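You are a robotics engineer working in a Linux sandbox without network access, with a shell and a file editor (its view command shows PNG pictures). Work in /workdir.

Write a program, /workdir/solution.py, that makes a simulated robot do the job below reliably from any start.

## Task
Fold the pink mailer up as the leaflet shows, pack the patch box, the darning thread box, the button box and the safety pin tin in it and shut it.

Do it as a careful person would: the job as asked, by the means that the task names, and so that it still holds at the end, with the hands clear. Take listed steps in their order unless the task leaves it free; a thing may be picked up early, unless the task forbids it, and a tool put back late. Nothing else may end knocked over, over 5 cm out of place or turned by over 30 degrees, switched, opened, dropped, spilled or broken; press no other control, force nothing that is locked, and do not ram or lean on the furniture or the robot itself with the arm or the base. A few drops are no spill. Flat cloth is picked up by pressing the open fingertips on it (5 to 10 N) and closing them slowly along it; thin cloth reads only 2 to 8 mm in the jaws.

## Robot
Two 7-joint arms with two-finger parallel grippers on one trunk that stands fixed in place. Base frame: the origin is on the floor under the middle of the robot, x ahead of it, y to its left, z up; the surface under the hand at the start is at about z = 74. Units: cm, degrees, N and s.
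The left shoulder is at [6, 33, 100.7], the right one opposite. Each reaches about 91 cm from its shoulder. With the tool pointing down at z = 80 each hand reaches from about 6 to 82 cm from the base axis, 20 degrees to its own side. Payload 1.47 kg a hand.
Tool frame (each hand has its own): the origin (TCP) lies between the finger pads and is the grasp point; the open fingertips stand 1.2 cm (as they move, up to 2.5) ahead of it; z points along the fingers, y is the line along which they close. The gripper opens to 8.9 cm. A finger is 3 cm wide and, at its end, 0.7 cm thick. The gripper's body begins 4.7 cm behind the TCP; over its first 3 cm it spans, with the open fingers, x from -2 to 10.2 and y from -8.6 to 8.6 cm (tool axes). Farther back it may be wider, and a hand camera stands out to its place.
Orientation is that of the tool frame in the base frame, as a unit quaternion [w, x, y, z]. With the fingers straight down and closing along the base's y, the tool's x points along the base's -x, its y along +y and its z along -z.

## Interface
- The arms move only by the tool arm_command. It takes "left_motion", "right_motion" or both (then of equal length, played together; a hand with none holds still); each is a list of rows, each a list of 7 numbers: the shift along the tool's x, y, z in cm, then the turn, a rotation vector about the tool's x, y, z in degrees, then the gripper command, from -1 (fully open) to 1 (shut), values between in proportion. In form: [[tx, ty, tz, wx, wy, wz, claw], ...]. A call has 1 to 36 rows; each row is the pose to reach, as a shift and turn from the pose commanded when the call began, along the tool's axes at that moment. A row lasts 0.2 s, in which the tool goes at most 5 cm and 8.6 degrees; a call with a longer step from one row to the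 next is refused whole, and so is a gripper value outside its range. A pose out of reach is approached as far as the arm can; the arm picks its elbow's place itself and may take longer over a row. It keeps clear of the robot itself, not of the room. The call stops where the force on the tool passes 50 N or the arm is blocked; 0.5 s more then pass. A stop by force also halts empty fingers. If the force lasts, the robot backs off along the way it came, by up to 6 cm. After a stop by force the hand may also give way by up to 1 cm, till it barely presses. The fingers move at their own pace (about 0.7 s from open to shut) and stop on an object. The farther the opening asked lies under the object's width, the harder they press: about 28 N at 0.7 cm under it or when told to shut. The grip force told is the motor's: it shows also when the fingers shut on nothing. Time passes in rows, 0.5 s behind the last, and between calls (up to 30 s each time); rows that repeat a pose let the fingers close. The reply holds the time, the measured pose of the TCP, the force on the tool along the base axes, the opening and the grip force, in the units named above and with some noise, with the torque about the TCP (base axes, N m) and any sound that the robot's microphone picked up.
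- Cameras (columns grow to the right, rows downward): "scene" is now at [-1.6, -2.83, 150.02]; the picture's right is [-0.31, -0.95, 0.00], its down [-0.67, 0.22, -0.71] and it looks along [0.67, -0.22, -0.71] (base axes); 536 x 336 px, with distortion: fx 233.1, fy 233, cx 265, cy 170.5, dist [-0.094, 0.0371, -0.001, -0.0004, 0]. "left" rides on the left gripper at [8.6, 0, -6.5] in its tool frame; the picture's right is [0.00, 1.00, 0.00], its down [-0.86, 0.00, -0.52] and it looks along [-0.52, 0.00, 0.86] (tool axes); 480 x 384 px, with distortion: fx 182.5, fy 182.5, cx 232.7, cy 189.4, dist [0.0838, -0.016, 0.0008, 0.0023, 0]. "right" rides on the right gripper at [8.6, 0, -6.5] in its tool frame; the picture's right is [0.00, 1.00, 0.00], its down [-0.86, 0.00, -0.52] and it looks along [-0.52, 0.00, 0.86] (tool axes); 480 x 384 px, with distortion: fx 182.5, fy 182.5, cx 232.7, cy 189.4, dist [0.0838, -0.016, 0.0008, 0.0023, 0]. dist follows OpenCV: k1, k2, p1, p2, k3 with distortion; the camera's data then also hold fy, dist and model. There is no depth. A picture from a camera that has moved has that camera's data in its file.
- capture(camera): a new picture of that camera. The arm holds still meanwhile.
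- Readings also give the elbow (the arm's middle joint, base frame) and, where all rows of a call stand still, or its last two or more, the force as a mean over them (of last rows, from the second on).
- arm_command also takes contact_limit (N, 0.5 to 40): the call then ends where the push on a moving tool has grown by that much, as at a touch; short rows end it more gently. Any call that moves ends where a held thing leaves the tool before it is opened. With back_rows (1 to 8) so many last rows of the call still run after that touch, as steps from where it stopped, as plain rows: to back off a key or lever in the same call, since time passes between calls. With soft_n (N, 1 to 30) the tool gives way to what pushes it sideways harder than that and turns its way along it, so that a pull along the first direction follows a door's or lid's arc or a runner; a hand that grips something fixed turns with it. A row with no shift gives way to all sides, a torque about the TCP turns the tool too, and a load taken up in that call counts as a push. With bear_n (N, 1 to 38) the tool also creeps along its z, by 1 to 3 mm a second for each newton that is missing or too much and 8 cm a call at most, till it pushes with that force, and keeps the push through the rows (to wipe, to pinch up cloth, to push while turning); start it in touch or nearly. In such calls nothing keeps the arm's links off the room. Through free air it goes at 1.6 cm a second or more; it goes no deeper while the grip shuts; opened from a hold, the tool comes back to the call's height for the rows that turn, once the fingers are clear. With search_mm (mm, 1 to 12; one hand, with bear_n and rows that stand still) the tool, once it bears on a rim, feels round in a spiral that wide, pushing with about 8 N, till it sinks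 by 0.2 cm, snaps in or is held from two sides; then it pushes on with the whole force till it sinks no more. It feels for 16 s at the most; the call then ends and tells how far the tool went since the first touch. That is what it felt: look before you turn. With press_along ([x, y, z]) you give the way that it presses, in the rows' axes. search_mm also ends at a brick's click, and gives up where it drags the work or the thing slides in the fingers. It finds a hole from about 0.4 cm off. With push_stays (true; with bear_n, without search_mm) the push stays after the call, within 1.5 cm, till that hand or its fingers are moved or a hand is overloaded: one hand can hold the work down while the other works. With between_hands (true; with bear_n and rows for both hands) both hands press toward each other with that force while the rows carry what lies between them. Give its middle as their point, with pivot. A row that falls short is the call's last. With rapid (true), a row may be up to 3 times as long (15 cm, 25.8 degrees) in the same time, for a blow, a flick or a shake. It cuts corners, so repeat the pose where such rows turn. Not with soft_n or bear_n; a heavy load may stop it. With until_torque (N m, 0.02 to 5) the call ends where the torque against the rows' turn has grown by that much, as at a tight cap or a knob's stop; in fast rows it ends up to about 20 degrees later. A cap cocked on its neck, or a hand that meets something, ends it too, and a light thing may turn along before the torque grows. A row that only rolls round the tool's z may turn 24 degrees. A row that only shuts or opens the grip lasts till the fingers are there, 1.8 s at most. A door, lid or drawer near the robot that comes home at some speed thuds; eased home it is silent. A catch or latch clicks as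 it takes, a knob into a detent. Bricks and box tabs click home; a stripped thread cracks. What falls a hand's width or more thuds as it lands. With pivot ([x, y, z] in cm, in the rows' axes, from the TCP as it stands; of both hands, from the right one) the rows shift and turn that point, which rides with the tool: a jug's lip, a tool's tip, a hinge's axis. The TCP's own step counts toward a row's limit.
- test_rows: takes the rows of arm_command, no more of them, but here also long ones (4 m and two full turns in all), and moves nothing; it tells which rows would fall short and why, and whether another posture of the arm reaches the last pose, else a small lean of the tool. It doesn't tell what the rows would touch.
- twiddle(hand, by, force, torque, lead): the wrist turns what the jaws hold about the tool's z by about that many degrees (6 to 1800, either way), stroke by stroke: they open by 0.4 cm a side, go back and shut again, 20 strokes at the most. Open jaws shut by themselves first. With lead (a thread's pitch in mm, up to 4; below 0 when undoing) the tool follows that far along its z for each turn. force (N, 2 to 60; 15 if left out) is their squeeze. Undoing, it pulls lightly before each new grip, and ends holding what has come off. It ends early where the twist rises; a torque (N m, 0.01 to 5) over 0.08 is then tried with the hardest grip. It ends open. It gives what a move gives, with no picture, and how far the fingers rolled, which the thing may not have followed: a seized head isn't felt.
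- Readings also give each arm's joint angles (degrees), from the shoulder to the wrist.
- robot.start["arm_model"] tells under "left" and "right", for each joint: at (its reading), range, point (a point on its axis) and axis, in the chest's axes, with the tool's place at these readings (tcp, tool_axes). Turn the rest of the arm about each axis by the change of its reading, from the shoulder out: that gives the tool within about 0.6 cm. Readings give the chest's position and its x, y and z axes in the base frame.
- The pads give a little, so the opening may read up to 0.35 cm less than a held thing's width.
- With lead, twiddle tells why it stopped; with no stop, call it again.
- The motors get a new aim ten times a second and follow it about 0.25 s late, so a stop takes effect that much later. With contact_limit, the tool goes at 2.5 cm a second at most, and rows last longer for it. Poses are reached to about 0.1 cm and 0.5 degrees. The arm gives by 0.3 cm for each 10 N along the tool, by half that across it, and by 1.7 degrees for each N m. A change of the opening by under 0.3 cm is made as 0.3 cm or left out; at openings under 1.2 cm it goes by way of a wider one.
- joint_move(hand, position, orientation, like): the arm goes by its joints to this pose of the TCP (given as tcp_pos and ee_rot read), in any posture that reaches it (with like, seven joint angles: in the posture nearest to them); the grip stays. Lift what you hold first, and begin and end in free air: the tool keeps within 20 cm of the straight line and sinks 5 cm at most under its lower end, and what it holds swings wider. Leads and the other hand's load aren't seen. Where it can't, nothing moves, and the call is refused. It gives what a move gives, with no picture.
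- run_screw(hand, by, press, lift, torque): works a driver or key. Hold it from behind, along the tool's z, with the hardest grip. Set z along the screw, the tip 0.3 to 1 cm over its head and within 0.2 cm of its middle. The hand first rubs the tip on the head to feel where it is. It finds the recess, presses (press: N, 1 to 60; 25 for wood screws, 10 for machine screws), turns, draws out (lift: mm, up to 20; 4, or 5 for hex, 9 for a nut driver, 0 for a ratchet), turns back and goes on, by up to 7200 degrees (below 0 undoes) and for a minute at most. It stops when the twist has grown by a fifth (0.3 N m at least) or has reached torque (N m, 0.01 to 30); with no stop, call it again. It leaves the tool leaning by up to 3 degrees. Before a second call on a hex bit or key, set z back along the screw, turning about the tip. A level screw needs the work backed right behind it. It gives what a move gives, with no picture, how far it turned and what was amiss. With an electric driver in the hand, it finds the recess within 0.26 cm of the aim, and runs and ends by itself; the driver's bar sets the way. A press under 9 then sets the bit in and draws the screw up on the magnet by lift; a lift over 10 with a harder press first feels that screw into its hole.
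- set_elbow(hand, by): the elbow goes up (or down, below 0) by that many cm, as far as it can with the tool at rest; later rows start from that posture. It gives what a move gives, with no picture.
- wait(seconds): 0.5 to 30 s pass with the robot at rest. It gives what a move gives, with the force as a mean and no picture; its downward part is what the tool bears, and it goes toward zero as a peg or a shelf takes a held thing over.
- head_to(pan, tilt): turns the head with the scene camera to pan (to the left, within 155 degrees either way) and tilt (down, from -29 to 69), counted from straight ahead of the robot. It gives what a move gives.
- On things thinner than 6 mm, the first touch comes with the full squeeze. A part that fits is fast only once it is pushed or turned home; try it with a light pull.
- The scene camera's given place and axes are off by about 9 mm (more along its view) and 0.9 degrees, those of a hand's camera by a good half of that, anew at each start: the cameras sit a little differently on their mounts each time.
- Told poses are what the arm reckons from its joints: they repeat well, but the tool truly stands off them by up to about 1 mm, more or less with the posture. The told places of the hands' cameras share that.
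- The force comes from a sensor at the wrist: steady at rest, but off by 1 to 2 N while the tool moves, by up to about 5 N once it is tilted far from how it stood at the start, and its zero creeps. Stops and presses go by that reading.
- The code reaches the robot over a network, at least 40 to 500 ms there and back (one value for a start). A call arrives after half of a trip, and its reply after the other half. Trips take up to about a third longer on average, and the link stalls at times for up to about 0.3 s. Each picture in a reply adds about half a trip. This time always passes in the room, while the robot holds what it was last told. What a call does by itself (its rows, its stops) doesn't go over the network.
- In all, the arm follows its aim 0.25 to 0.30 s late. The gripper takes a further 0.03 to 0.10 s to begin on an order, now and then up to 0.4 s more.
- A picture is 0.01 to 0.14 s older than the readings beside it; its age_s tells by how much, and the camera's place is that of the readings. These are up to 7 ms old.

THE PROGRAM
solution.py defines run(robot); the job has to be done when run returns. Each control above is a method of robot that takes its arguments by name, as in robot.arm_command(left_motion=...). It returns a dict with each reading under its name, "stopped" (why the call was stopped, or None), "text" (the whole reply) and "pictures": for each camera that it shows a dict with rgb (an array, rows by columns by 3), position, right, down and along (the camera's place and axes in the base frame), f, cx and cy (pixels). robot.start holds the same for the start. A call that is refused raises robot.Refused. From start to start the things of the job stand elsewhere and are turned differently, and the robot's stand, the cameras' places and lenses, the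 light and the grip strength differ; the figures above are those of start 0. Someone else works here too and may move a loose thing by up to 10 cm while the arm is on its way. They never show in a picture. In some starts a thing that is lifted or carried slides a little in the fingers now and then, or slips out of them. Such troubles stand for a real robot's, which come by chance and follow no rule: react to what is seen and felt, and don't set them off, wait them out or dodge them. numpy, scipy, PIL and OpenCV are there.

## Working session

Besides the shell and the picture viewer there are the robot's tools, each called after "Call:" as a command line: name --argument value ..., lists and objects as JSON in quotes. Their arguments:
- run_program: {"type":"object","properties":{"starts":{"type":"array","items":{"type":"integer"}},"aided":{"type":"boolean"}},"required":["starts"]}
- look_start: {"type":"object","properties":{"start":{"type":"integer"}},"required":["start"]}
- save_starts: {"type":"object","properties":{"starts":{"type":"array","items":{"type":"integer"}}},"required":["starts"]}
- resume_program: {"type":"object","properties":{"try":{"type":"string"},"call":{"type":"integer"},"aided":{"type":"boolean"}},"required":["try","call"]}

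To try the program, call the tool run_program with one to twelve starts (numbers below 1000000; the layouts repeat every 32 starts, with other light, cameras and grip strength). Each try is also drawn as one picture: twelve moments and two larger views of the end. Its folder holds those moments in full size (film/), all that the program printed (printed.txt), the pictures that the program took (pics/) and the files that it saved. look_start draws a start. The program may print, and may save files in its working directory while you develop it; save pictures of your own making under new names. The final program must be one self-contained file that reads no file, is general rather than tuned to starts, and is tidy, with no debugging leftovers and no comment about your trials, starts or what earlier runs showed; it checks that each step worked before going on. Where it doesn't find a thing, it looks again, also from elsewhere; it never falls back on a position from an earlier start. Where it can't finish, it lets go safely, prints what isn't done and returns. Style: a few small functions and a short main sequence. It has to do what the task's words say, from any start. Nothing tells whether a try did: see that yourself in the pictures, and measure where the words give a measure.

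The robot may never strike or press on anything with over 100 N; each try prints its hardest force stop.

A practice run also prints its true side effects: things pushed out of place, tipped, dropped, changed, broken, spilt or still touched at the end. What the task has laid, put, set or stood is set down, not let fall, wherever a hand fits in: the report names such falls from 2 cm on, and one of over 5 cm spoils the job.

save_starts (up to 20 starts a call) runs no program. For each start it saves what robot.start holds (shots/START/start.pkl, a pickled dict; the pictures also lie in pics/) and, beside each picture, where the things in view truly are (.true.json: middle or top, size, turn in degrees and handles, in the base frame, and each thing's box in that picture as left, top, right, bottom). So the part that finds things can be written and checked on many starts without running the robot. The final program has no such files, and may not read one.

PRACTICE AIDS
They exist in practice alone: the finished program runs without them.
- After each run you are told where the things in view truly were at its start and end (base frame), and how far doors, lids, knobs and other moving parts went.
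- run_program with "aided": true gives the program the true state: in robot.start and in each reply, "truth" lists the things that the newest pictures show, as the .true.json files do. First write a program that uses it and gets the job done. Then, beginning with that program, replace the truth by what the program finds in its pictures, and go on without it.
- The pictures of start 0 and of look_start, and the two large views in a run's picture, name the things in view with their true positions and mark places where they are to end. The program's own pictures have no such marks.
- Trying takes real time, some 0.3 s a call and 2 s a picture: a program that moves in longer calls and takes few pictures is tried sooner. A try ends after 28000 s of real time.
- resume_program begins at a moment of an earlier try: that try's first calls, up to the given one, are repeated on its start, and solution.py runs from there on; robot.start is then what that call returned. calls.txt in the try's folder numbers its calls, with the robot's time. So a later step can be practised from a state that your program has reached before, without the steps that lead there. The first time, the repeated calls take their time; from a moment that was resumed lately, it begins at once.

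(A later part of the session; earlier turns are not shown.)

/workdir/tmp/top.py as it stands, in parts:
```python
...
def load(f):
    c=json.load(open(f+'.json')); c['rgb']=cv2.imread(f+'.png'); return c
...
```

View /workdir/start0/pics/000_scene.png

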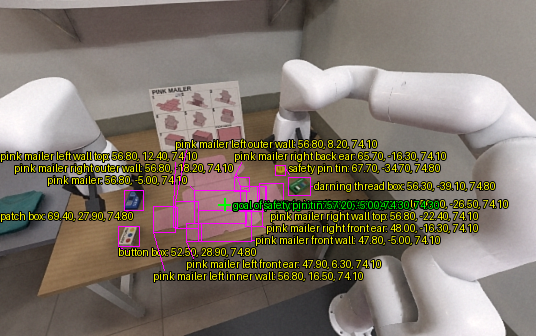

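View /workdir/tmp/top0.png

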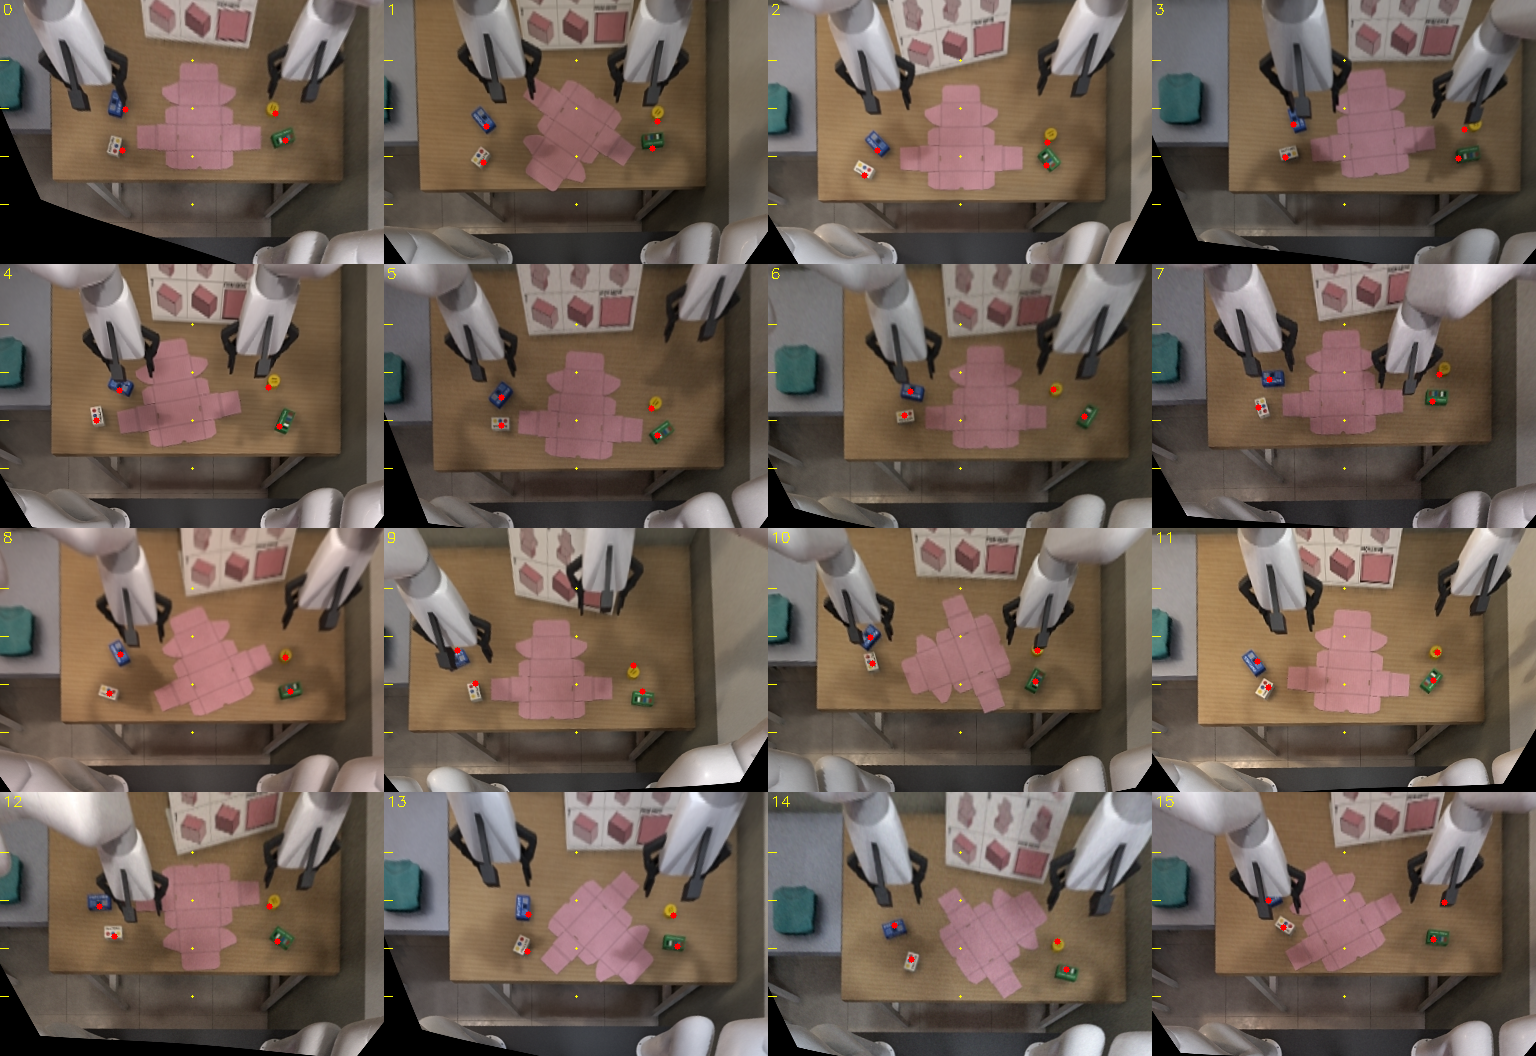

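```bash
cd /workdir; ls runs/028_start19 runs/028_start19/*/ ; python3 -c "
import json
d=json.load(open('shots/19/pics/000_scene.true.json'))
for t in (d if isinstance(d,list) else d['things']): print(t)
" ; ls pics shots/19 shots/19/pics
```

```text
runs/028_start19:
calls.txt
film
film.png
pics
printed.txt
solution.py

runs/028_start19/film/:
00_0s.png
01_7s.png
02_18s.png
03_24s.png
04_29s.png
05_40s.png
06_46s.png
07_57s.png
08_62s.png
09_69s.png
10_82s.png
11_84s.png

runs/028_start19/pics/:
000_left.json
000_left.png
000_right.json
000_right.png
000_scene.json
000_scene.png
{'name': 'pink mailer', 'centre': [46.8, 5.0, 74.1], 'size': [18.6, 10.3, 0.3], 'yaw': -90.0, 'tilt': 0, 'foot_top_z': [74.0, 74.3], 'box': [232, 164, 281, 188]}
{'name': 'patch box', 'centre': [56.3, 35.4, 74.8], 'size': [9.0, 5.2, 1.6], 'yaw': 68.0, 'tilt': 0, 'foot_top_z': [74.0, 75.6], 'box': [173, 145, 198, 163]}
{'name': 'pink mailer inside', 'top': [47.2, 5.0, 74.3], 'size': [14.2, 7.6], 'yaw': -90.0}
{'name': 'darning thread box', 'centre': [42.7, -28.8, 74.8], 'size': [8.5, 5.0, 1.7], 'yaw': -16.0, 'tilt': 0, 'foot_top_z': [74.0, 75.7], 'box': [335, 174, 352, 198]}
{'name': 'button box', 'centre': [43.5, 37.6, 74.8], 'size': [7.0, 4.4, 1.6], 'yaw': 9.0, 'tilt': 0, 'foot_top_z': [74.0, 75.6], 'box': [166, 170, 180, 189]}
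{'name': 'safety pin tin', 'centre': [53.8, -26.7, 74.8], 'size': [4.8, 4.8, 1.6], 'yaw': 160.0, 'tilt': 0, 'foot_top_z': [74.0, 75.6], 'box': [328, 157, 341, 168]}
{'name': 'pink mailer right wall top', 'centre': [46.8, -12.4, 74.1], 'moves': 'turns', 'axis': [-1.0, 0.0, 0.0], 'pivot': [46.8, -12.0, 74.1], 'now': 0.0, 'shut_open': [90.0, 0.0], 'box': [299, 166, 302, 188]}
{'name': 'pink mailer right outer wall', 'centre': [46.8, -8.2, 74.1], 'moves': 'turns', 'axis': [-1.0, 0.0, 0.0], 'pivot': [46.8, -4.3, 74.1], 'now': -0.0, 'shut_open': [90.0, 0.0], 'box': [280, 165, 301, 189]}
{'name': 'pink mailer right inner wall', 'centre': [46.8, -16.5, 74.1], 'handles': [[46.8, -19.5, 74.1]], 'moves': 'turns', 'axis': [-1.0, 0.0, 0.0], 'pivot': [46.8, -12.7, 74.1], 'now': 0.0, 'shut_open': [90.0, 0.0], 'box': [301, 166, 321, 188]}
{'name': 'pink mailer right front ear', 'centre': [37.9, -6.3, 74.1], 'handles': [[38.3, -7.9, 74.1]], 'moves': 'turns', 'axis': [-1.0, 0.0, 0.0], 'pivot': [37.7, -4.0, 74.1], 'now': -0.0, 'shut_open': [90.0, 0.0], 'box': [279, 188, 292, 205]}
{'name': 'pink mailer right back ear', 'centre': [55.7, -6.3, 74.1], 'handles': [[55.3, -7.9, 74.1]], 'moves': 'turns', 'axis': [-1.0, 0.0, 0.0], 'pivot': [55.9, -4.0, 74.1], 'now': 0.0, 'shut_open': [90.0, 0.0], 'box': [279, 151, 291, 165]}
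{'name': 'pink mailer front wall', 'centre': [37.8, 5.0, 74.1], 'moves': 'turns', 'axis': [0.0, 1.0, 0.0], 'pivot': [41.7, 5.0, 74.1], 'now': -0.0, 'shut_open': [90.0, 0.0], 'box': [229, 186, 280, 205]}
{'name': 'pink mailer left inner wall', 'centre': [46.8, 26.5, 74.1], 'handles': [[46.8, 29.5, 74.1]], 'moves': 'turns', 'axis': [1.0, 0.0, 0.0], 'pivot': [46.8, 22.7, 74.1], 'now': 0.0, 'shut_open': [90.0, 0.0], 'box': [191, 164, 214, 184]}
{'name': 'pink mailer left wall top', 'centre': [46.8, 22.4, 74.1], 'moves': 'turns', 'axis': [1.0, 0.0, 0.0], 'pivot': [46.8, 22.0, 74.1], 'now': 0.0, 'shut_open': [90.0, 0.0], 'box': [210, 164, 215, 184]}
{'name': 'pink mailer left front ear', 'centre': [37.9, 16.3, 74.1], 'handles': [[38.3, 17.9, 74.1]], 'moves': 'turns', 'axis': [1.0, 0.0, 0.0], 'pivot': [37.7, 14.0, 74.1], 'now': -0.0, 'shut_open': [90.0, 0.0], 'box': [218, 186, 232, 204]}
{'name': 'pink mailer back wall', 'centre': [55.8, 5.0, 74.1], 'moves': 'turns', 'axis': [0.0, -1.0, 0.0], 'pivot': [52.0, 5.0, 74.1], 'now': -0.0, 'shut_open': [90.0, 0.0], 'box': [235, 150, 280, 165]}
pics:

shots/19:
pics
start.pkl

shots/19/pics:
000_left.json
000_left.png
000_left.true.json
000_right.json
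000_right.png
000_right.true.json
000_scene.json
000_scene.png
000_scene.true.json
```

```bash
cd /workdir; cat > dev/core.py <<'EOF'
import cv2
import numpy as np
from scipy.spatial.transform import Rotation

TABLE = 74.0
DOWN = np.diag([-1.0, 1.0, -1.0])


def turn(axis, degrees):
    return Rotation.from_euler(axis, degrees, degrees=True).as_matrix()


def cs(degrees):
    return np.array([np.cos(np.radians(degrees)), np.sin(np.radians(degrees))])


def fingertip(width):
    """How far the fingertips stand ahead of the TCP at this opening."""
    link = np.arccos((width / 2 - 0.9) / 5.5) - np.radians(49.85)
    return 1.2 + 3.5465 * np.sin(link) + 4.2039 * (np.cos(link) - 1)


def attitude(lean_x, lean_y, spin):
    """Tool axes with the wrist leaning toward +x and +y and the camera at the bearing spin."""
    return Rotation.from_rotvec([-lean_y, lean_x, 0], degrees=True).as_matrix() @ turn('z', spin - 180) @ DOWN


def tool_pose(way):
    axes = attitude(*way[3:6])
    return way[:3] - axes[:, 2] * fingertip(way[6]), axes


class Hand:
    """One arm. A waypoint is (fingertip x, y, z, lean x, lean y, spin, opening)."""

    def __init__(self, cell, name):
        self.cell, self.name = cell, name
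        self.side = 1 if name == 'left' else -1

    def read(self, key):
        return np.array(self.cell.last[f'{self.name}_{key}'], float)

    def pose(self):
        return self.read('tcp_pos'), Rotation.from_quat(np.roll(self.read('ee_rot'), -1)).as_matrix()

    def here(self):
        """The measured pose as a waypoint in the base frame, with the opening last asked."""
        place, axes = self.pose()
        up = -axes[:2, 2]
        lean = up / max(np.linalg.norm(up), 1e-9) * np.degrees(np.arccos(np.clip(-axes[2, 2], -1, 1)))
        flat = attitude(*lean, 0).T @ axes
        spin = np.degrees(np.arctan2(-flat[1, 0], flat[0, 0]))
        spin = self.side * ((self.side * spin - 145) % 360 + 145)
        width = self.cell.opening[self.name]
        return np.array([*(place + axes[:, 2] * fingertip(width)), *lean, spin, width])

    def way(self, frame, x, y, z, lean_x, lean_y, spin, width):
        """A waypoint given in a frame on the table, y counted toward this hand's own side."""
        flat = turn('z', frame[2])[:2, :2]
        return np.array([*(frame[:2] + flat @ [x, self.side * y]), TABLE + z,
                         *(flat @ [lean_x, self.side * lean_y]), frame[2] + self.side * spin, width])

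    def poses(self, ways, speed):
        """Tool poses, one for each row, along straight legs through the waypoints."""
        out, last = [], self.here()
        for way in ways:
            step = np.linalg.norm(tool_pose(way)[0] - tool_pose(last)[0]) / min(speed, 4.0)
            swing = np.linalg.norm((way - last)[3:6]) / 7.5
            count = int(max(1, np.ceil(max(step, swing))))
            out += [last + (way - last) * k / count for k in range(1, count + 1)]
            last = way
        return out + [last]

    def rows(self, ways):
        place, axes = self.pose()
        rows = []
        for way in ways:
            to_place, to_axes = tool_pose(way)
            twist = Rotation.from_matrix(axes.T @ to_axes).as_rotvec(degrees=True)
            rows.append([*(axes.T @ (to_place - place)), *twist, np.clip(1 - 2 * way[6] / 8.9, -1, 1)])
        return np.array(rows).tolist()

    def follow(self, ways, speed=4.0, **options):
        """Play the waypoints; returns why the arm stopped, or None."""
        todo = self.poses(ways, speed)
        while todo:
            part, todo = todo[:36], todo[36:]
            self.cell.call('arm_command', **{f'{self.name}_motion': self.rows(part)}, **options)
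            self.cell.opening[self.name] = part[-1][6]
            if self.cell.last['stopped']:
                return self.cell.last['stopped']
            if todo:
                todo = self.poses(todo[:-1] or todo, 4.0)

    def go(self, *spots, speed=4.0, **options):
        """Follow waypoints given in the mailer's frame."""
        return self.follow([self.way(self.cell.frame, *spot) for spot in spots], speed, **options)

    def rise(self, height):
        for _ in range(3):
            way = self.here()
            way[2] = max(way[2], TABLE + height)
            if not self.follow([way]):
                break

    def press(self, force):
        """Bear straight down from where the hand stands; the push stays until it moves again."""
        self.follow([self.here()] * 3, bear_n=force, push_stays=True, press_along=(-self.pose()[1][2]).tolist())


class Cell:
    def __init__(self, robot):
        self.robot, self.last = robot, robot.start
        self.opening = {name: float(self.last[f'{name}_width']) for name in ('left', 'right')}
        self.left, self.right = Hand(self, 'left'), Hand(self, 'right')
        self.frame = np.zeros(3)

    def call(self, control, **arguments):
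        self.last = getattr(self.robot, control)(**arguments)
        return self.last
EOF
cat > dev/dbg.py <<'EOF'

# ---------------- development helpers ----------------
np.set_printoptions(precision=1, suppress=True, linewidth=200)
_SH={'left':'L','right':'R','front':'f','back':'b','ear':'E','wall':'W','inner':'i','outer':'o','top':'t','lid':'l','wing':'G','tuck':'T','flap':''}
ANG={}
def angles(r):
    a={''.join(_SH[w] for w in t['name'].split()[2:]):t['now'] for t in r.get('truth',[]) if 'now' in t}
    ANG.update(a); return a
def thing(r,name='pink mailer'):
    for t in r.get('truth',[]):
        if t['name']==name: return t
def true_frame(c):
    m=thing(c.last)
    if m: c.frame=np.array([*m['centre'][:2],(m['yaw']+90+180)%360-180])
    return c.frame
def dbg_panels(A):
    g=lambda k:A.get(k,0.)
    def H(p,ax,a):
        T=np.eye(4); R=Rotation.from_rotvec(np.array(ax,float)*a,degrees=True).as_matrix(); p=np.array([*p,.15]); T[:3,:3]=R; T[:3,3]=p-R@p; return T
    rect=lambda x0,x1,y0,y1:[(x0,y0),(x1,y0),(x1,y1),(x0,y1)]
    P={'base':(np.eye(4),rect(-5.15,5.15,-9.3,9.3))}
    f=H((-5.13,0),(0,1,0),g('fW')); b=H((5.16,0),(0,-1,0),g('bW')); l=b@H((12.88,0),(0,-1,0),g('l'))
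    P['fW']=(f,rect(-12.8,-5.13,-9,9)); P['bW']=(b,rect(5.16,12.88,-9,9)); P['l']=(l,rect(12.88,22.84,-8.22,8.22))
    P['T']=(l@H((22.84,0),(0,-1,0),g('T')),[(22.84,-7.75),(28.5,-7.75),(29.85,-6.4),(29.85,6.4),(28.5,7.75),(22.84,7.75)])
    for n,s in (('L',1),('R',-1)):
        m=lambda q,sx=1:[(sx*x,s*y) for x,y in q]; ax=(s,0,0)
        ear=[(5.45,9),(12.65,9),(12.55,11.2),(11.1,13.7),(5.45,13.7)]
        P[n+'fE']=(f@H((0,9*s),ax,g(n+'fE')),m(ear,-1)); P[n+'bE']=(b@H((0,9*s),ax,g(n+'bE')),m(ear))
        P[n+'G']=(l@H((0,8.22*s),ax,g(n+'lG')),m([(13.1,8.22),(13.3,9.6),(14.3,11.7),(16,13.8),(18,15.2),(19.8,14.5),(21.2,11.6),(22.3,8.22)]))
        o=H((0,9.32*s),ax,g(n+'oW')); t=o@H((0,17.02*s),ax,g(n+'Wt')); i=t@H((0,17.7*s),ax,g(n+'iW'))
        P[n+'oW']=(o,m(rect(-5.3,5.3,9.32,17.02))); P[n+'iW']=(i,m([(-4.9,17.7),(4.9,17.7),(4.6,25.3),(-4.6,25.3)]))
    return P
def dbg_grip(w):
    t=fingertip(w); out={}
    def box(x0,x1,y0,y1,z0,z1,s=.8):
        g=np.meshgrid(*[np.linspace(a,b,max(2,int(abs(b-a)/s)+1)) for a,b in ((x0,x1),(y0,y1),(z0,z1))]); return np.stack(g,-1).reshape(-1,3)
    both=lambda p:np.vstack([p,p*[1,-1,1]])
    out['tip']=both(box(-1.5,1.5,w/2,w/2+.6,t-1.1,t-.05,.3))
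    out['finger']=both(box(-1.4,1.4,w/2,w/2+1.15,t-4,t-1.2,.4))
    k=5+.41*w
    out['knuckle']=both(np.vstack([box(-1.5,1.5,w/2+1,w/2+2.5,t-5.7,t-5.2,.6),box(-1.6,1.6,1,k,-5,-3.8,.6)]))
    out['body']=box(-3.7,3.7,-4.6,4.6,-12,-6,1.2); out['palm']=box(-2,2,-4,4,-6,-4.7,1.)
    out['conn']=box(-5.8,-3.7,-1.5,1.5,-12.2,-8.3,1.); out['cam']=box(3.7,11,-2.1,2.1,-10,-6.6,1.)
    out['wrist']=box(-4,4,-4,4,-28,-12,2.)
    return out
def dbg_near(c,h,A=None,lim=.45,way=None):
    place,axes=h.pose() if way is None else tool_pose(way); w=float(h.read('width')) if way is None else way[6]
    Q=turn('z',c.frame[2]); M=np.array([*c.frame[:2],TABLE]); res=[]
    pan=dbg_panels(ANG if A is None else A)
    for gn,p in dbg_grip(max(w,0)).items():
        q=(p@axes.T+place-M)@Q
        if gn!='tip' and q[:,2].min()<lim: res.append(f'{gn}-table{q[:,2].min():.1f}')
        for pn,(T,poly) in pan.items():
            u=(q-T[:3,3])@T[:3,:3]; v=u[abs(u[:,2]-.15)<lim+.3]
            if not len(v): continue
            poly=np.array(poly); e=np.roll(poly,-1,0)-poly; n=np.c_[e[:,1],-e[:,0]]/np.linalg.norm(e,axis=1)[:,None]
            if (n[0]@(poly.mean(0)-poly[0]))>0: n=-n
            d=np.hypot(np.maximum(((v[:,None,:2]-poly)*n).sum(-1).max(1),0),np.maximum(abs(v[:,2]-.15)-.15,0)).min()
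            if d<lim: res.append(f'{gn}-{pn}{d:.1f}')
    return res
def dbg_hands(pa,wa,pb,wb):
    from scipy.spatial import cKDTree
    P=[np.vstack(list(dbg_grip(max(w,0)).values()))@p[1].T+p[0] for p,w in ((pa,wa),(pb,wb))]
    return cKDTree(P[0]).query(P[1][::3],distance_upper_bound=4)[0].min()
_last={}
def log(c,tag='',h=None,full=False):
    r=c.last; A=angles(r); m=thing(r); Q=turn('z',c.frame[2]); s=f'{tag:6s}#{c.n}'
    for k in ([h] if h else [c.left,c.right]):
        s+=f" {k.name[0].upper()}{(Q.T@(k.here()[:3]-[*c.frame[:2],TABLE]))} F{Q.T@k.read('contact_force')}"
        if c.opening[k.name]<1.5 and k.read('width')>.1: s+=f" w{k.read('width'):.2f}"
    s+=' '+' '.join(f'{k}={v:.0f}' for k,v in sorted(A.items()) if (abs(v-_last.get(k,0))>1.5 or full and abs(v)>1.5))
    _last.update({k:v for k,v in A.items() if abs(v-_last.get(k,0))>1.5})
    if m:
        d=np.r_[Q[:2,:2].T@(m['centre'][:2]-c.frame[:2]),(m['yaw']+90-c.frame[2]+180)%360-180]
        if abs(d[:2]).max()>.15 or abs(d[2])>.9 or m['tilt']>1: s+=f" dM{d} tilt{m['tilt']}"
    if h: s+=' '+','.join(dbg_near(c,h))
    print(s,flush=True)
_call=Cell.call; Cell.n=0
def _dcall(c,control,**a):
    r=_call(c,control,**a); c.n+=1; angles(r)
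    ex=[x for x in r['text'].split('head pan, tilt')[-1].split('\n')[1:] if x and not x.startswith(('stops so far','Pictures','truth'))]
    ex+=[l for l in r['text'].split('head pan, tilt')[0].split('\n') if 'reach' in l or 'sound' in l or 'hear' in l]
    if r['stopped'] and 'left the tool' not in r['stopped']: ex.append('STOP '+r['stopped'])
    if ex and control!='capture': print(f'  !{c.n}',' | '.join(ex)[:220],flush=True)
    return r
Cell.call=_dcall
_poses=Hand.poses
def _dposes(h,ways,speed):
    out=_poses(h,ways,speed); o=h.cell.right if h.side>0 else h.cell.left
    if np.linalg.norm(np.array(out)[:,:3]-o.here()[:3],axis=1).min()<35 and DBG_HANDS:
        d=min(dbg_hands(tool_pose(w),w[6],o.pose(),float(o.read('width'))) for w in out[::max(1,len(out)//8)]+[out[-1]])
        if d<2: print(f'  HANDS {d:.1f} at call {h.cell.n+1}')
    return out
DBG_HANDS=True
Hand.poses=_dposes
def snap(c,cam='scene'): c.call('capture',camera=cam)
EOF
cat > dev/s1.py <<'EOF'

def hold(hand, x, y, lean, spin, width, force=25):
    hand.go((x, y, 12, *lean, spin, width))
    low = .3 + 1.5 * np.sin(np.radians(np.hypot(*lean))) * (width > 0)
    hand.go((x, y, low + 2, *lean, spin, width), (x, y, low + .6, *lean, spin, width), speed=2.5)
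    hand.press(force)

def run(robot):
    c=Cell(robot); L,R=c.left,c.right; true_frame(c); print(L.here(),R.here(),c.frame)
    L.go((-10,8,14,-2.6,0,270,8.9))
    hold(R,9.3,0,(0,35),270,4.5); log(c,'hold',R)
    # friction lift: outer pad at x
    def at(x,z): return (-12.8+x+4.445,3,z+.2,-2.6,0,270,8.9)
    L.go(at(-1.2,4)); L.go(at(-1.2,0),speed=1.5); log(c,'down',L)
    L.go(at(.7,0),at(.7,0),*[at(.7+.85*(16.5-np.sqrt(16.5**2-z*z)),z) for z in range(1,12)],speed=1); log(c,'lift',L)
    L.go(at(-1,11),at(-3,9)); log(c,'rel',L)
    W=(-40,0,270,0)
    L.go((-16,3,6,*W),(-14.5,3,.6,*W)); L.go((-11.8,3,.55,*W),speed=1); log(c,'wedge',L)
    R.rise(10); log(c,'up',R); true_frame(c)
    hold(R,0,-4,(0,35),360,0); log(c,'hold',R)
    def fw(a,r=6.3,y=3,o=.6):
        p=np.array([-5.13,.15])+r*cs(180-a)+o*cs(270-a)
        return (p[0],y,max(p[1],.55),*W)
    for a0 in (0,30,60):
        L.go(*[fw(a) for a in range(a0+10,a0+31,10)],speed=1.2); log(c,'fw',L)
    snap(c)
    L.go(fw(60),(-16,3,8,*W)); log(c,'rel',L)
    B=(0,45,360,0)
    L.go((-16,10,18,0,20,300,0),(10,18,18,*B),(26,12,5,*B),(26,10,.6,*B)); log(c,'pre',L)
    L.go((26,6,.6,*B),speed=1); log(c,'wedge',L)
    def bw(a,r=20.8,y=6):
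        o=.3+1.5*np.sin(np.radians(a))
        p=np.array([5.16,.15])+r*cs(a)+o*cs(a-90)
        return (p[0],y,max(p[1],.6),*B)
    for a0 in (0,30,60):
        L.go(*[bw(a) for a in range(a0+10,a0+31,10) if a<=80],speed=2); log(c,'bw',L)
    snap(c)
EOF
cat dev/core.py dev/dbg.py dev/s1.py > solution.py; python3 -c "
import solution as s,pickle,numpy as np
st=pickle.load(open('shots/19/start.pkl','rb'))
class R: start=st
c=s.Cell(R()); print(c.left.here(),c.right.here())
for sp in (180,200,270,350,450):
  for h in (c.left,c.right):
    w=h.way(np.array([40,0,10.]),1,2,3,20,30,sp,3); p,a=s.tool_pose(w); st[h.name+'_tcp_pos']=p; st[h.name+'_ee_rot']=np.roll(s.Rotation.from_matrix(a).as_quat(),1); c.opening[h.name]=3; print(w,h.here())
"
```

```text
[ 38.6  25.5 107.1  -0.    0.1 180.    8.9] [  44.6  -12.2  102.    -0.     0.1 -179.9    8.9]
[ 40.6   2.1  77.   14.5  33.  190.    3. ] [ 40.6   2.1  77.   14.5  33.  190.    3. ]
[  41.3   -1.8   77.    24.9  -26.1 -170.     3. ] [  41.3   -1.8   77.    24.9  -26.1 -170.     3. ]
[ 40.6   2.1  77.   14.5  33.  210.    3. ] [ 40.6   2.1  77.   14.5  33.  210.    3. ]
[  41.3   -1.8   77.    24.9  -26.1 -190.     3. ] [  41.3   -1.8   77.    24.9  -26.1 -190.     3. ]
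[ 40.6   2.1  77.   14.5  33.  280.    3. ] [ 40.6   2.1  77.   14.5  33.  280.    3. ]
[  41.3   -1.8   77.    24.9  -26.1 -260.     3. ] [  41.3   -1.8   77.    24.9  -26.1 -260.     3. ]
[ 40.6   2.1  77.   14.5  33.  360.    3. ] [ 40.6   2.1  77.   14.5  33.  360.    3. ]
[  41.3   -1.8   77.    24.9  -26.1 -340.     3. ] [  41.3   -1.8   77.    24.9  -26.1 -340.     3. ]
[ 40.6   2.1  77.   14.5  33.  460.    3. ] [ 40.6   2.1  77.   14.5  33.  460.    3. ]
[  41.3   -1.8   77.    24.9  -26.1 -440.     3. ] [  41.3   -1.8   77.    24.9  -26.1 -440.     3. ]
```

```bash
cd /workdir; sed -i 's/hold(R,0,-4,/hold(R,0,4,/' dev/s1.py; cat dev/core.py dev/dbg.py dev/s1.py > solution.py
```

```text
(no output)
```

Call:
run_program --starts '[19]' --aided true

```text
start 19: the program crashed; ended at 41 s after 19 calls; force stops 0; side effects: kit mailer is still touched; picture: runs/029_start19/film.png
truly, at the start (base frame, cm): pink mailer middle [46.8, 5.0, 74.1], turned -90.0 degrees; patch box middle [56.3, 35.4, 74.8], turned 68.0 degrees; pink mailer inside top [47.2, 5.0, 74.3], turned -90.0 degrees; darning thread box middle [42.7, -28.8, 74.8], turned -16.0 degrees; button box middle [43.5, 37.6, 74.8], turned 9.0 degrees; safety pin tin middle [53.8, -26.7, 74.8], turned 160.0 degrees; pink mailer right wall top middle [46.8, -12.4, 74.1], turned to 0.0 degrees (shut 90.0, open 0.0); pink mailer right outer wall middle [46.8, -8.2, 74.1], turned to -0.0 degrees (shut 90.0, open 0.0); pink mailer right inner wall middle [46.8, -16.5, 74.1], turned to 0.0 degrees (shut 90.0, open 0.0); pink mailer right front ear middle [37.9, -6.3, 74.1], turned to -0.0 degrees (shut 90.0, open 0.0); pink mailer right back ear middle [55.7, -6.3, 74.1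], turned to 0.0 degrees (shut 90.0, open 0.0); pink mailer front wall middle [37.8, 5.0, 74.1], turned to -0.0 degrees (shut 90.0, open 0.0); pink mailer left inner wall middle [46.8, 26.5, 74.1], turned to 0.0 degrees (shut 90.0, open 0.0); pink mailer left wall top middle [46.8, 22.4, 74.1], turned to 0.0 degrees (shut 90.0, open 0.0); pink mailer left front ear middle [37.9, 16.3, 74.1], turned to -0.0 degrees (shut 90.0, open 0.0); pink mailer back wall middle [55.8, 5.0, 74.1], turned to -0.0 degrees (shut 90.0, open 0.0)
truly, at the end (base frame, cm): pink mailer middle [47.4, 5.2, 74.1], turned -90.0 degrees; patch box middle [56.3, 35.4, 74.8], turned 68.0 degrees; pink mailer inside top [47.8, 5.2, 74.3], turned -90.0 degrees; darning thread box middle [42.7, -28.8, 74.8], turned -16.0 degrees; button box middle [43.5, 37.6, 74.8], turned 9.0 degrees; safety pin tin middle [53.8, -26.7, 74.8], turned 160.0 degrees; pink mailer right outer wall middle [47.3, -8.0, 74.2], turned to 0.1 degrees (shut 90.0, open 0.0); pink mailer front wall middle [38.4, 5.3, 74.1], turned to 0.0 degrees (shut 90.0, open 0.0); pink mailer back wall middle [56.4, 5.2, 74.2], turned to 0.8 degrees (shut 90.0, open 0.0); pink mailer right back ear middle [56.2, -6.1, 74.2], turned to 0.4 degrees (shut 90.0, open 0.0); pink mailer right front ear middle [38.5, -6.0, 74.2], turned to 0.0 degrees (shut 90.0, open 0.0); pink mailer left front ear middle [38.6, 16.6, 74.2], turned to 0.0 degrees (shut 90.0, open 0.0); pink mailer right wall top middle [47.3, -12.1, 74.2], turned to -0.1 degrees (shut 90.0, open 0.0); pink mailer left outer wall middle [47.5, 18.4, 74.2], turned to 0.1 degrees (shut 90.0, open 0.0); pink mailer right inner wall middle [47.2, -16.2, 74.2], turned to -0.1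 degrees (shut 90.0, open 0.0); pink mailer left wall top middle [47.5, 22.6, 74.2], turned to -0.1 degrees (shut 90.0, open 0.0)
truly, parts that move: pink mailer right wall top turns from 90 (shut) to 0 (open) degrees: 0 at the start, -0.1 to 0 on the way, -0.1 at the end; pink mailer right outer wall turns from 90 (shut) to 0 (open) degrees: -0 at the start, -0 to 0.1 on the way, 0.1 at the end; pink mailer right inner wall turns from 90 (shut) to 0 (open) degrees: 0 at the start, -0.1 to 0 on the way, -0.1 at the end; pink mailer right front ear turns from 90 (shut) to 0 (open) degrees: -0 at the start, -0 to -0 on the way, 0 at the end; pink mailer right back ear turns from 90 (shut) to 0 (open) degrees: 0 at the start, 0 to 0.4 on the way, 0.4 at the end; pink mailer front wall turns from 90 (shut) to 0 (open) degrees: -0 at the start, -0.7 to -0 on the way, 0 at the end; pink mailer left inner wall turns from 90 (shut) to 0 (open) degrees: 0 at the start, 0 to 0 on the way, 0 at the end; pink mailer left wall top turns from 90 (shut) to 0 (open) degrees: 0 at the start, -0.1 to 0 on the way, -0.1 at the end
[ 38.6  25.5 107.1  -0.    0.1 180.    8.9] [  44.6  -12.2  102.    -0.     0.1 -179.9    8.9] [46.8  5.   0. ]
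hold  #4 R[9.5 0.1 1.1] F[-6.1 -4.2 21.9]  tip-bW0.0,tip-l0.4
down  #6 L[-9.5  3.   0.3] F[-0.7  1.   4.2]  tip-base0.2,tip-fW0.2
lift  #7 L[-4.1  3.  11.1] F[0.  0.  0.3]  dM[0.4 0.1 0. ] tilt1 
rel   #8 L[-11.3   3.    9.2] F[-0.2 -0.5  0. ]  dM[0.4 0.1 0. ] tilt1 
wedge #10 L[-11.8   2.9   0.6] F[-1.1 -0.9  2.1]  dM[0.4 0.1 0. ] tilt0 tip-fW0.0
  !11 stopped in row 3 (right hand): the held thing left the tool; the commanded pose is now the measured one
up    #12 R[ 9.3  0.  10. ] F[ 0.9 -0.1 -0.3]  dM[ 0.4  0.2 -1. ] tilt0 
hold  #15 R[ 0.1 -3.9  0.4] F[-7.4 -5.6 24.4]  dM[0.1 0.  1. ] tilt0 tip-base0.0,finger-base0.4
fw    #16 L[-10.8   3.    2.8] F[0.  0.  0.2]  dM[0.2 0.  1. ] tilt0 
fw    #17 L[-8.8  3.   5.3] F[-0.2 -0.1  0.4]  dM[0.2 0.  1. ] tilt0 
fw    #18 L[-5.7  3.   6.4] F[ 0.3 -0.1  0.4]  dM[0.2 0.  1. ] tilt0 
Traceback (most recent call last):
  File "solution.py", line 243, in run
    L.go(fw(60),(-16,3,8,*W)); log(c,'rel',L)
    ~~~~^^^^^^^^^^^^^^^^^^^^^
  File "solution.py", line 97, in go
    return self.follow([self.way(self.cell.frame, *spot) for spot in spots], speed, **options)
           ~~~~~~~~~~~^^^^^^^^^^^^^^^^^^^^^^^^^^^^^^^^^^^^^^^^^^^^^^^^^^^^^^^^^^^^^^^^^^^^^^^^
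  File "solution.py", line 85, in follow
    todo = self.poses(ways, speed)
  File "solution.py", line 209, in _dposes
    out=_poses(h,ways,speed); o=h.cell.right if h.side>0 else h.cell.left
  File "solution.py", line 65, in poses
    out, last = [], self.here()
                    ~~~~~~~~~^^
  File "solution.py", line 48, in here
    place, axes = self.pose()
                  ~~~~~~~~~^^
  File "solution.py", line 44, in pose
    return self.read('tcp_pos'), Rotation.from_quat(np.roll(self.read('ee_rot'), -1)).as_matrix()
           ~~~~~~~~~^^^^^^^^^^^
  File "solution.py", line 41, in read
    return np.array(self.cell.last[f'{self.name}_{key}'], float)
                    ~~~~~~~~~~~~~~^^^^^^^^^^^^^^^^^^^^^^
KeyError: 'left_tcp_pos'
```

```bash
cd /workdir; cat runs/028_start19/printed.txt | cut -c1-420
```

```text
hold     L[36.35  9.5  85.42] F[-0.1  0.   0.1] R[56.33  3.74 76.97] F[-5.9 -4.1 22. ]  M[46.9, 5.0, 74.2] -90.0 0
(2.6, 0, 0.7, 0) 
  z0.08 o-0.08 f-0.0 b0.0 F0.2,2.0 | z0.07 o-0.07 f-0.0 b-0.0 F-8.4,4.9 | z0.34 o-0.06 f0.2 b0.8 F-5.3,0.2 | z0.82 o-0.07 f0.9 b2.0 F-5.7,0.1 | z1.82 o-0.06 f2.4 b4.6 F-4.6,-0.4 | z1.87 o-0.08 f2.4 b4.7 F-4.1,-0.5 | z1.87 o-0.08 f2.4 b4.7 F-4.1,-0.6 | z1.46 o-1.33 f0.8 b0.1 F-0.1,0.3 [47.2, 5.1] [-3.7, -3.7, 24.6]
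(2.6, 0, 0.7, 0) 
  z0.10 o0.04 f0.8 b0.1 F-0.5,1.2 | z0.07 o0.03 f0.8 b0.0 F-9.7,6.6 | z0.36 o0.03 f0.8 b0.9 F-6.8,0.1 | z0.85 o0.02 f0.9 b2.4 F-6.7,-0.1 | z1.84 o0.03 f2.5 b4.9 F-5.8,-0.1 | z1.84 o0.03 f2.5 b4.9 F-5.8,0.0 | z1.84 o0.03 f2.5 b4.9 F-5.8,0.1 | z1.51 o-1.42 f0.7 b0.0 F-0.1,0.3 [47.4, 5.2] [-2.7, -3.0, 24.3]
(2.6, 4, 0.7, 0) 
  z0.08 o0.01 f0.7 b0.0 F-0.2,2.1 | z0.09 o-0.01 f0.6 b-0.0 F-11.7,7.5 | z0.33 o0.03 f0.6 b0.9 F-6.4,-0.4 | z0.83 o0.01 f0.9 b2.3 F-6.9,-0.1 | z1.82 o-0.01 f2.5 b4.7 F-6.2,0.0 | z1.83 o-0.03 f2.5 b4.7 F-6.4,0.1 | z1.83 o-0.03 f2.5 b4.7 F-6.3,0.2 | z1.50 o-1.41 f0.7 b0.0 F-0.0,0.2 [47.6, 5.3] [-1.6, -2.1, 24.7]
(2.6, 0, 0.7, -0.4) 
  z0.07 o0.02 f0.7 b0.0 F-3.8,11.0 | z0.08 o-0.00 f0.6 b-0.0 F-14.3,15.6 | z0.32 o0.00 f0.8 b0.7 F-8.1,0.4 | z0.81 o0.00 f0.9 b2.2 F-7.5,-0.2 | z1.86 o-0.00 f2.7 b4.8 F-7.0,0.3 | z1.86 o-0.00 f2.7 b4.8 F-7.1,0.3 | z1.86 o-0.00 f2.7 b4.8 F-7.2,0.3 | z1.51 o-1.42 f0.7 b0.0 F0.0,0.2 [47.7, 5.4] [-0.6, -2.0, 25.2]
(2.6, 0, 0.7, 0) 
  z0.10 o-0.01 f0.7 b0.0 F0.2,0.9 | z0.08 o0.01 f0.7 b-0.0 F-11.0,5.9 | z5.86 o0.01 f9.7 b15.0 F-7.2,0.8 | z1.53 o-1.39 f0.1 b0.4 F-0.2,0.5 [47.8, 5.4] [1.0, -1.0, 24.6]
(2.6, 0, 0.7, 0) 
  z0.08 o0.06 f0.1 b0.4 F-0.1,2.0 | z0.07 o0.05 f0.9 b-0.0 F-11.6,5.9 | z10.99 o-0.03 f10.0 b33.5 F-6.4,2.5 | z1.53 o0.21 f-0.1 b5.6 F0.4,0.1 [47.9, 5.5] [1.8, -0.7, 24.4]
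(2.6, 0, 0.7, 0) 
  z0.06 o0.24 f-0.1 b1.0 F0.2,1.4 | z0.08 o0.12 f1.0 b0.2 F-11.5,6.7 | z11.05 o0.04 f8.5 b34.6 F-6.5,3.2 | z1.48 o0.67 f0.2 b6.8 F0.1,0.3 [48.0, 5.5] [2.2, -1.1, 25.1]
```

```bash
cd /workdir; python3 - <<'EOF'
s=open('dev/core.py').read()
s=s.replace("""        self.last = getattr(self.robot, control)(**arguments)
""","""        self.last = {**self.last, **getattr(self.robot, control)(**arguments)}
""")
s=s.replace('''    def press(self, force):
        """Bear straight down from where the hand stands; the push stays until it moves again."""
        self.follow([self.here()] * 3, bear_n=force, push_stays=True, press_along=(-self.pose()[1][2]).tolist())
''','''    def bear(self, ways, force, along, speed=1.0, **options):
        """Follow the waypoints while pushing with that force along a direction of the base frame."""
        return self.follow(ways, speed, bear_n=force, press_along=(self.pose()[1].T @ along).tolist(), **options)

    def press(self, force):
        """Bear straight down, with no side load; the push stays until the hand moves again."""
        self.bear([self.here()] * 3, force, [0, 0, -1], push_stays=True)
        way = self.here()
        way[:2] += self.read('contact_force')[:2] / 12
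        self.bear([way] * 2, force, [0, 0, -1], push_stays=True)
''')
open('dev/core.py','w').write(s)
s=open('dev/s1.py').read()
a=s.index("    L.go(at(.7,0),at"); b=s.index("    L.go(at(-1,11)")
s=s[:a]+"""    ways=lambda *q:[L.way(c.frame,*x) for x in q]; fwd=turn('z',c.frame[2])[:,0]
    L.bear(ways(*[at(-1.2,0.07)]*4),8,fwd); log(c,'pre',L)
    x0=(L.here()[:2]-c.frame[:2])@fwd[:2]+12.8-4.445
    L.bear(ways(*[at(x0+.9*(17.5-np.sqrt(17.5**2-z*z)),z) for z in (.3,.6,*range(1,12))]),8,fwd,speed=1.5); log(c,'lift',L)
"""+s[b:]
open('dev/s1.py','w').write(s)
EOF
cat dev/core.py dev/dbg.py dev/s1.py > solution.py
```

```text
(no output)
```

Call:
run_program --starts '[19]' --aided true

```text
start 19: the program ran to its end; ended at 60 s after 29 calls; force stops 0; side effects: kit mailer is still touched; picture: runs/030_start19/film.png
truly, at the start (base frame, cm): pink mailer middle [46.8, 5.0, 74.1], turned -90.0 degrees; patch box middle [56.3, 35.4, 74.8], turned 68.0 degrees; pink mailer inside top [47.2, 5.0, 74.3], turned -90.0 degrees; darning thread box middle [42.7, -28.8, 74.8], turned -16.0 degrees; button box middle [43.5, 37.6, 74.8], turned 9.0 degrees; safety pin tin middle [53.8, -26.7, 74.8], turned 160.0 degrees; pink mailer right wall top middle [46.8, -12.4, 74.1], turned to 0.0 degrees (shut 90.0, open 0.0); pink mailer right outer wall middle [46.8, -8.2, 74.1], turned to -0.0 degrees (shut 90.0, open 0.0); pink mailer right inner wall middle [46.8, -16.5, 74.1], turned to 0.0 degrees (shut 90.0, open 0.0); pink mailer right front ear middle [37.9, -6.3, 74.1], turned to -0.0 degrees (shut 90.0, open 0.0); pink mailer right back ear middle [55.7, -6.3, 74.1], turned to 0.0 degrees (shut 90.0, open 0.0); pink mailer front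 wall middle [37.8, 5.0, 74.1], turned to -0.0 degrees (shut 90.0, open 0.0); pink mailer left inner wall middle [46.8, 26.5, 74.1], turned to 0.0 degrees (shut 90.0, open 0.0); pink mailer left wall top middle [46.8, 22.4, 74.1], turned to 0.0 degrees (shut 90.0, open 0.0); pink mailer left front ear middle [37.9, 16.3, 74.1], turned to -0.0 degrees (shut 90.0, open 0.0); pink mailer back wall middle [55.8, 5.0, 74.1], turned to -0.0 degrees (shut 90.0, open 0.0)
truly, at the end (base frame, cm): pink mailer middle [47.2, 5.0, 74.1], turned -92.0 degrees; patch box middle [56.3, 35.4, 74.8], turned 68.0 degrees; pink mailer inside top [47.6, 5.0, 74.3], turned -92.0 degrees; darning thread box middle [42.7, -28.8, 74.8], turned -16.0 degrees; button box middle [43.5, 37.6, 74.8], turned 9.0 degrees; safety pin tin middle [53.8, -26.7, 74.8], turned 160.0 degrees; pink mailer right outer wall middle [46.8, -8.2, 74.2], turned to 0.1 degrees (shut 90.0, open 0.0); pink mailer right back ear middle [55.7, -6.5, 74.2], turned to 0.1 degrees (shut 90.0, open 0.0); pink mailer back wall middle [56.2, 4.7, 74.1], turned to 0.0 degrees (shut 90.0, open 0.0); pink mailer right front ear middle [38.0, -6.0, 74.2], turned to 0.0 degrees (shut 90.0, open 0.0); pink mailer front wall middle [38.2, 5.3, 74.2], turned to 0.0 degrees (shut 90.0, open 0.0); pink mailer right wall top middle [46.7, -12.4, 74.2], turned to -0.0 degrees (shut 90.0, open 0.0); pink mailer right inner wall middle [46.6, -16.5, 74.2], turned to -0.0 degrees (shut 90.0, open 0.0); pink mailer right lid wing middle [64.6, -6.5, 74.2], turned to 0.1 degrees (shut 90.0, open 0.0); pink mailer lid middle [65.1, 4.5, 74.2], turned to -0.0 degrees (shut 90.0, open 0.0); pink mailer left outer wall middle [47.6, 18.2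, 74.2], turned to 0.3 degrees (shut 90.0, open 0.0)
truly, parts that move: pink mailer right wall top turns from 90 (shut) to 0 (open) degrees: 0 at the start, 0 to 0 on the way, -0 at the end; pink mailer right outer wall turns from 90 (shut) to 0 (open) degrees: -0 at the start, -0 to 0.1 on the way, 0.1 at the end; pink mailer right inner wall turns from 90 (shut) to 0 (open) degrees: 0 at the start, 0 to 0 on the way, -0 at the end; pink mailer right front ear turns from 90 (shut) to 0 (open) degrees: -0 at the start, -0 to -0 on the way, 0 at the end; pink mailer right back ear turns from 90 (shut) to 0 (open) degrees: 0 at the start, 0 to 0.1 on the way, 0.1 at the end; pink mailer front wall turns from 90 (shut) to 0 (open) degrees: -0 at the start, -0 to -0 on the way, 0 at the end; pink mailer left inner wall turns from 90 (shut) to 0 (open) degrees: 0 at the start, 0 to 0 on the way, 0 at the end; pink mailer left wall top turns from 90 (shut) to 0 (open) degrees: 0 at the start, 0 to 0 on the way, 0 at the end
[ 38.6  25.5 107.1  -0.    0.1 180.    8.9] [  44.6  -12.2  102.    -0.     0.1 -179.9    8.9] [46.8  5.   0. ]
hold  #5 R[9.4 0.1 1.1] F[ 1.3  2.1 23.6]  tip-bW0.0
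down  #7 L[-9.5  3.   0.3] F[0.1 0.4 2.7]  tip-base0.2,tip-fW0.2
pre   #8 L[-8.8  3.   0.3] F[-3.   0.2  4.9]  tip-base0.2,tip-fW0.4
lift  #9 L[-0.9  3.1 11.3] F[-0.2 -0.5  0.2]  
rel   #10 L[-11.4   3.    9.2] F[0.2 0.1 0.2]  
wedge #12 L[-11.8   3.    0.6] F[-0.2  0.2  2.2]  tip-fW0.0
  !13 stopped in row 3 (right hand): the held thing left the tool; the commanded pose is now the measured one
up    #14 R[ 8.7 -0.4 10. ] F[ 0.6 -0.3 -0.7]  
hold  #18 R[ 0.2 -3.9  0.4] F[ 1.8  0.7 23.2]  tip-base0.0,finger-base0.4
fw    #19 L[-10.9   3.    2.8] F[ 0.1 -0.1  0.1]  
fw    #20 L[-8.8  3.   5.3] F[0.3 0.  0. ]  
fw    #21 L[-5.7  3.   6.4] F[0.  0.  0.2]  
rel   #23 L[-16.   3.   8.] F[0.2 0.1 0.3]  
pre   #24 L[26.   9.9  0.5] F[ 0.1 -0.1  0.2]  
wedge #25 L[26.   5.9  0.7] F[ 0.  -1.3  2.3]  dM[ 0.3  0.  -2. ] tilt0 tip-T0.1
bw    #26 L[23.7  6.1  9.6] F[ 0.1 -0.1  0. ]  dM[ 0.3  0.  -2. ] tilt0 
bw    #27 L[16.9  6.  17.3] F[ 0.2 -0.4  0. ]  dM[ 0.3  0.  -2. ] tilt0 
bw    #28 L[10.6  6.  20.3] F[0.  0.  0.2]  dM[ 0.3  0.  -2. ] tilt0
```

```bash
cd /workdir; python3 - <<'EOF'
s=open('dev/s1.py').read()
s=s.replace("*[at(-1.2,0.07)]*4),8,fwd)","*[at(-1.2,0.07)]*14),8,fwd)")
open('dev/s1.py','w').write(s)
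EOF
cat dev/core.py dev/dbg.py dev/s1.py > solution.py
```

```text
(no output)
```

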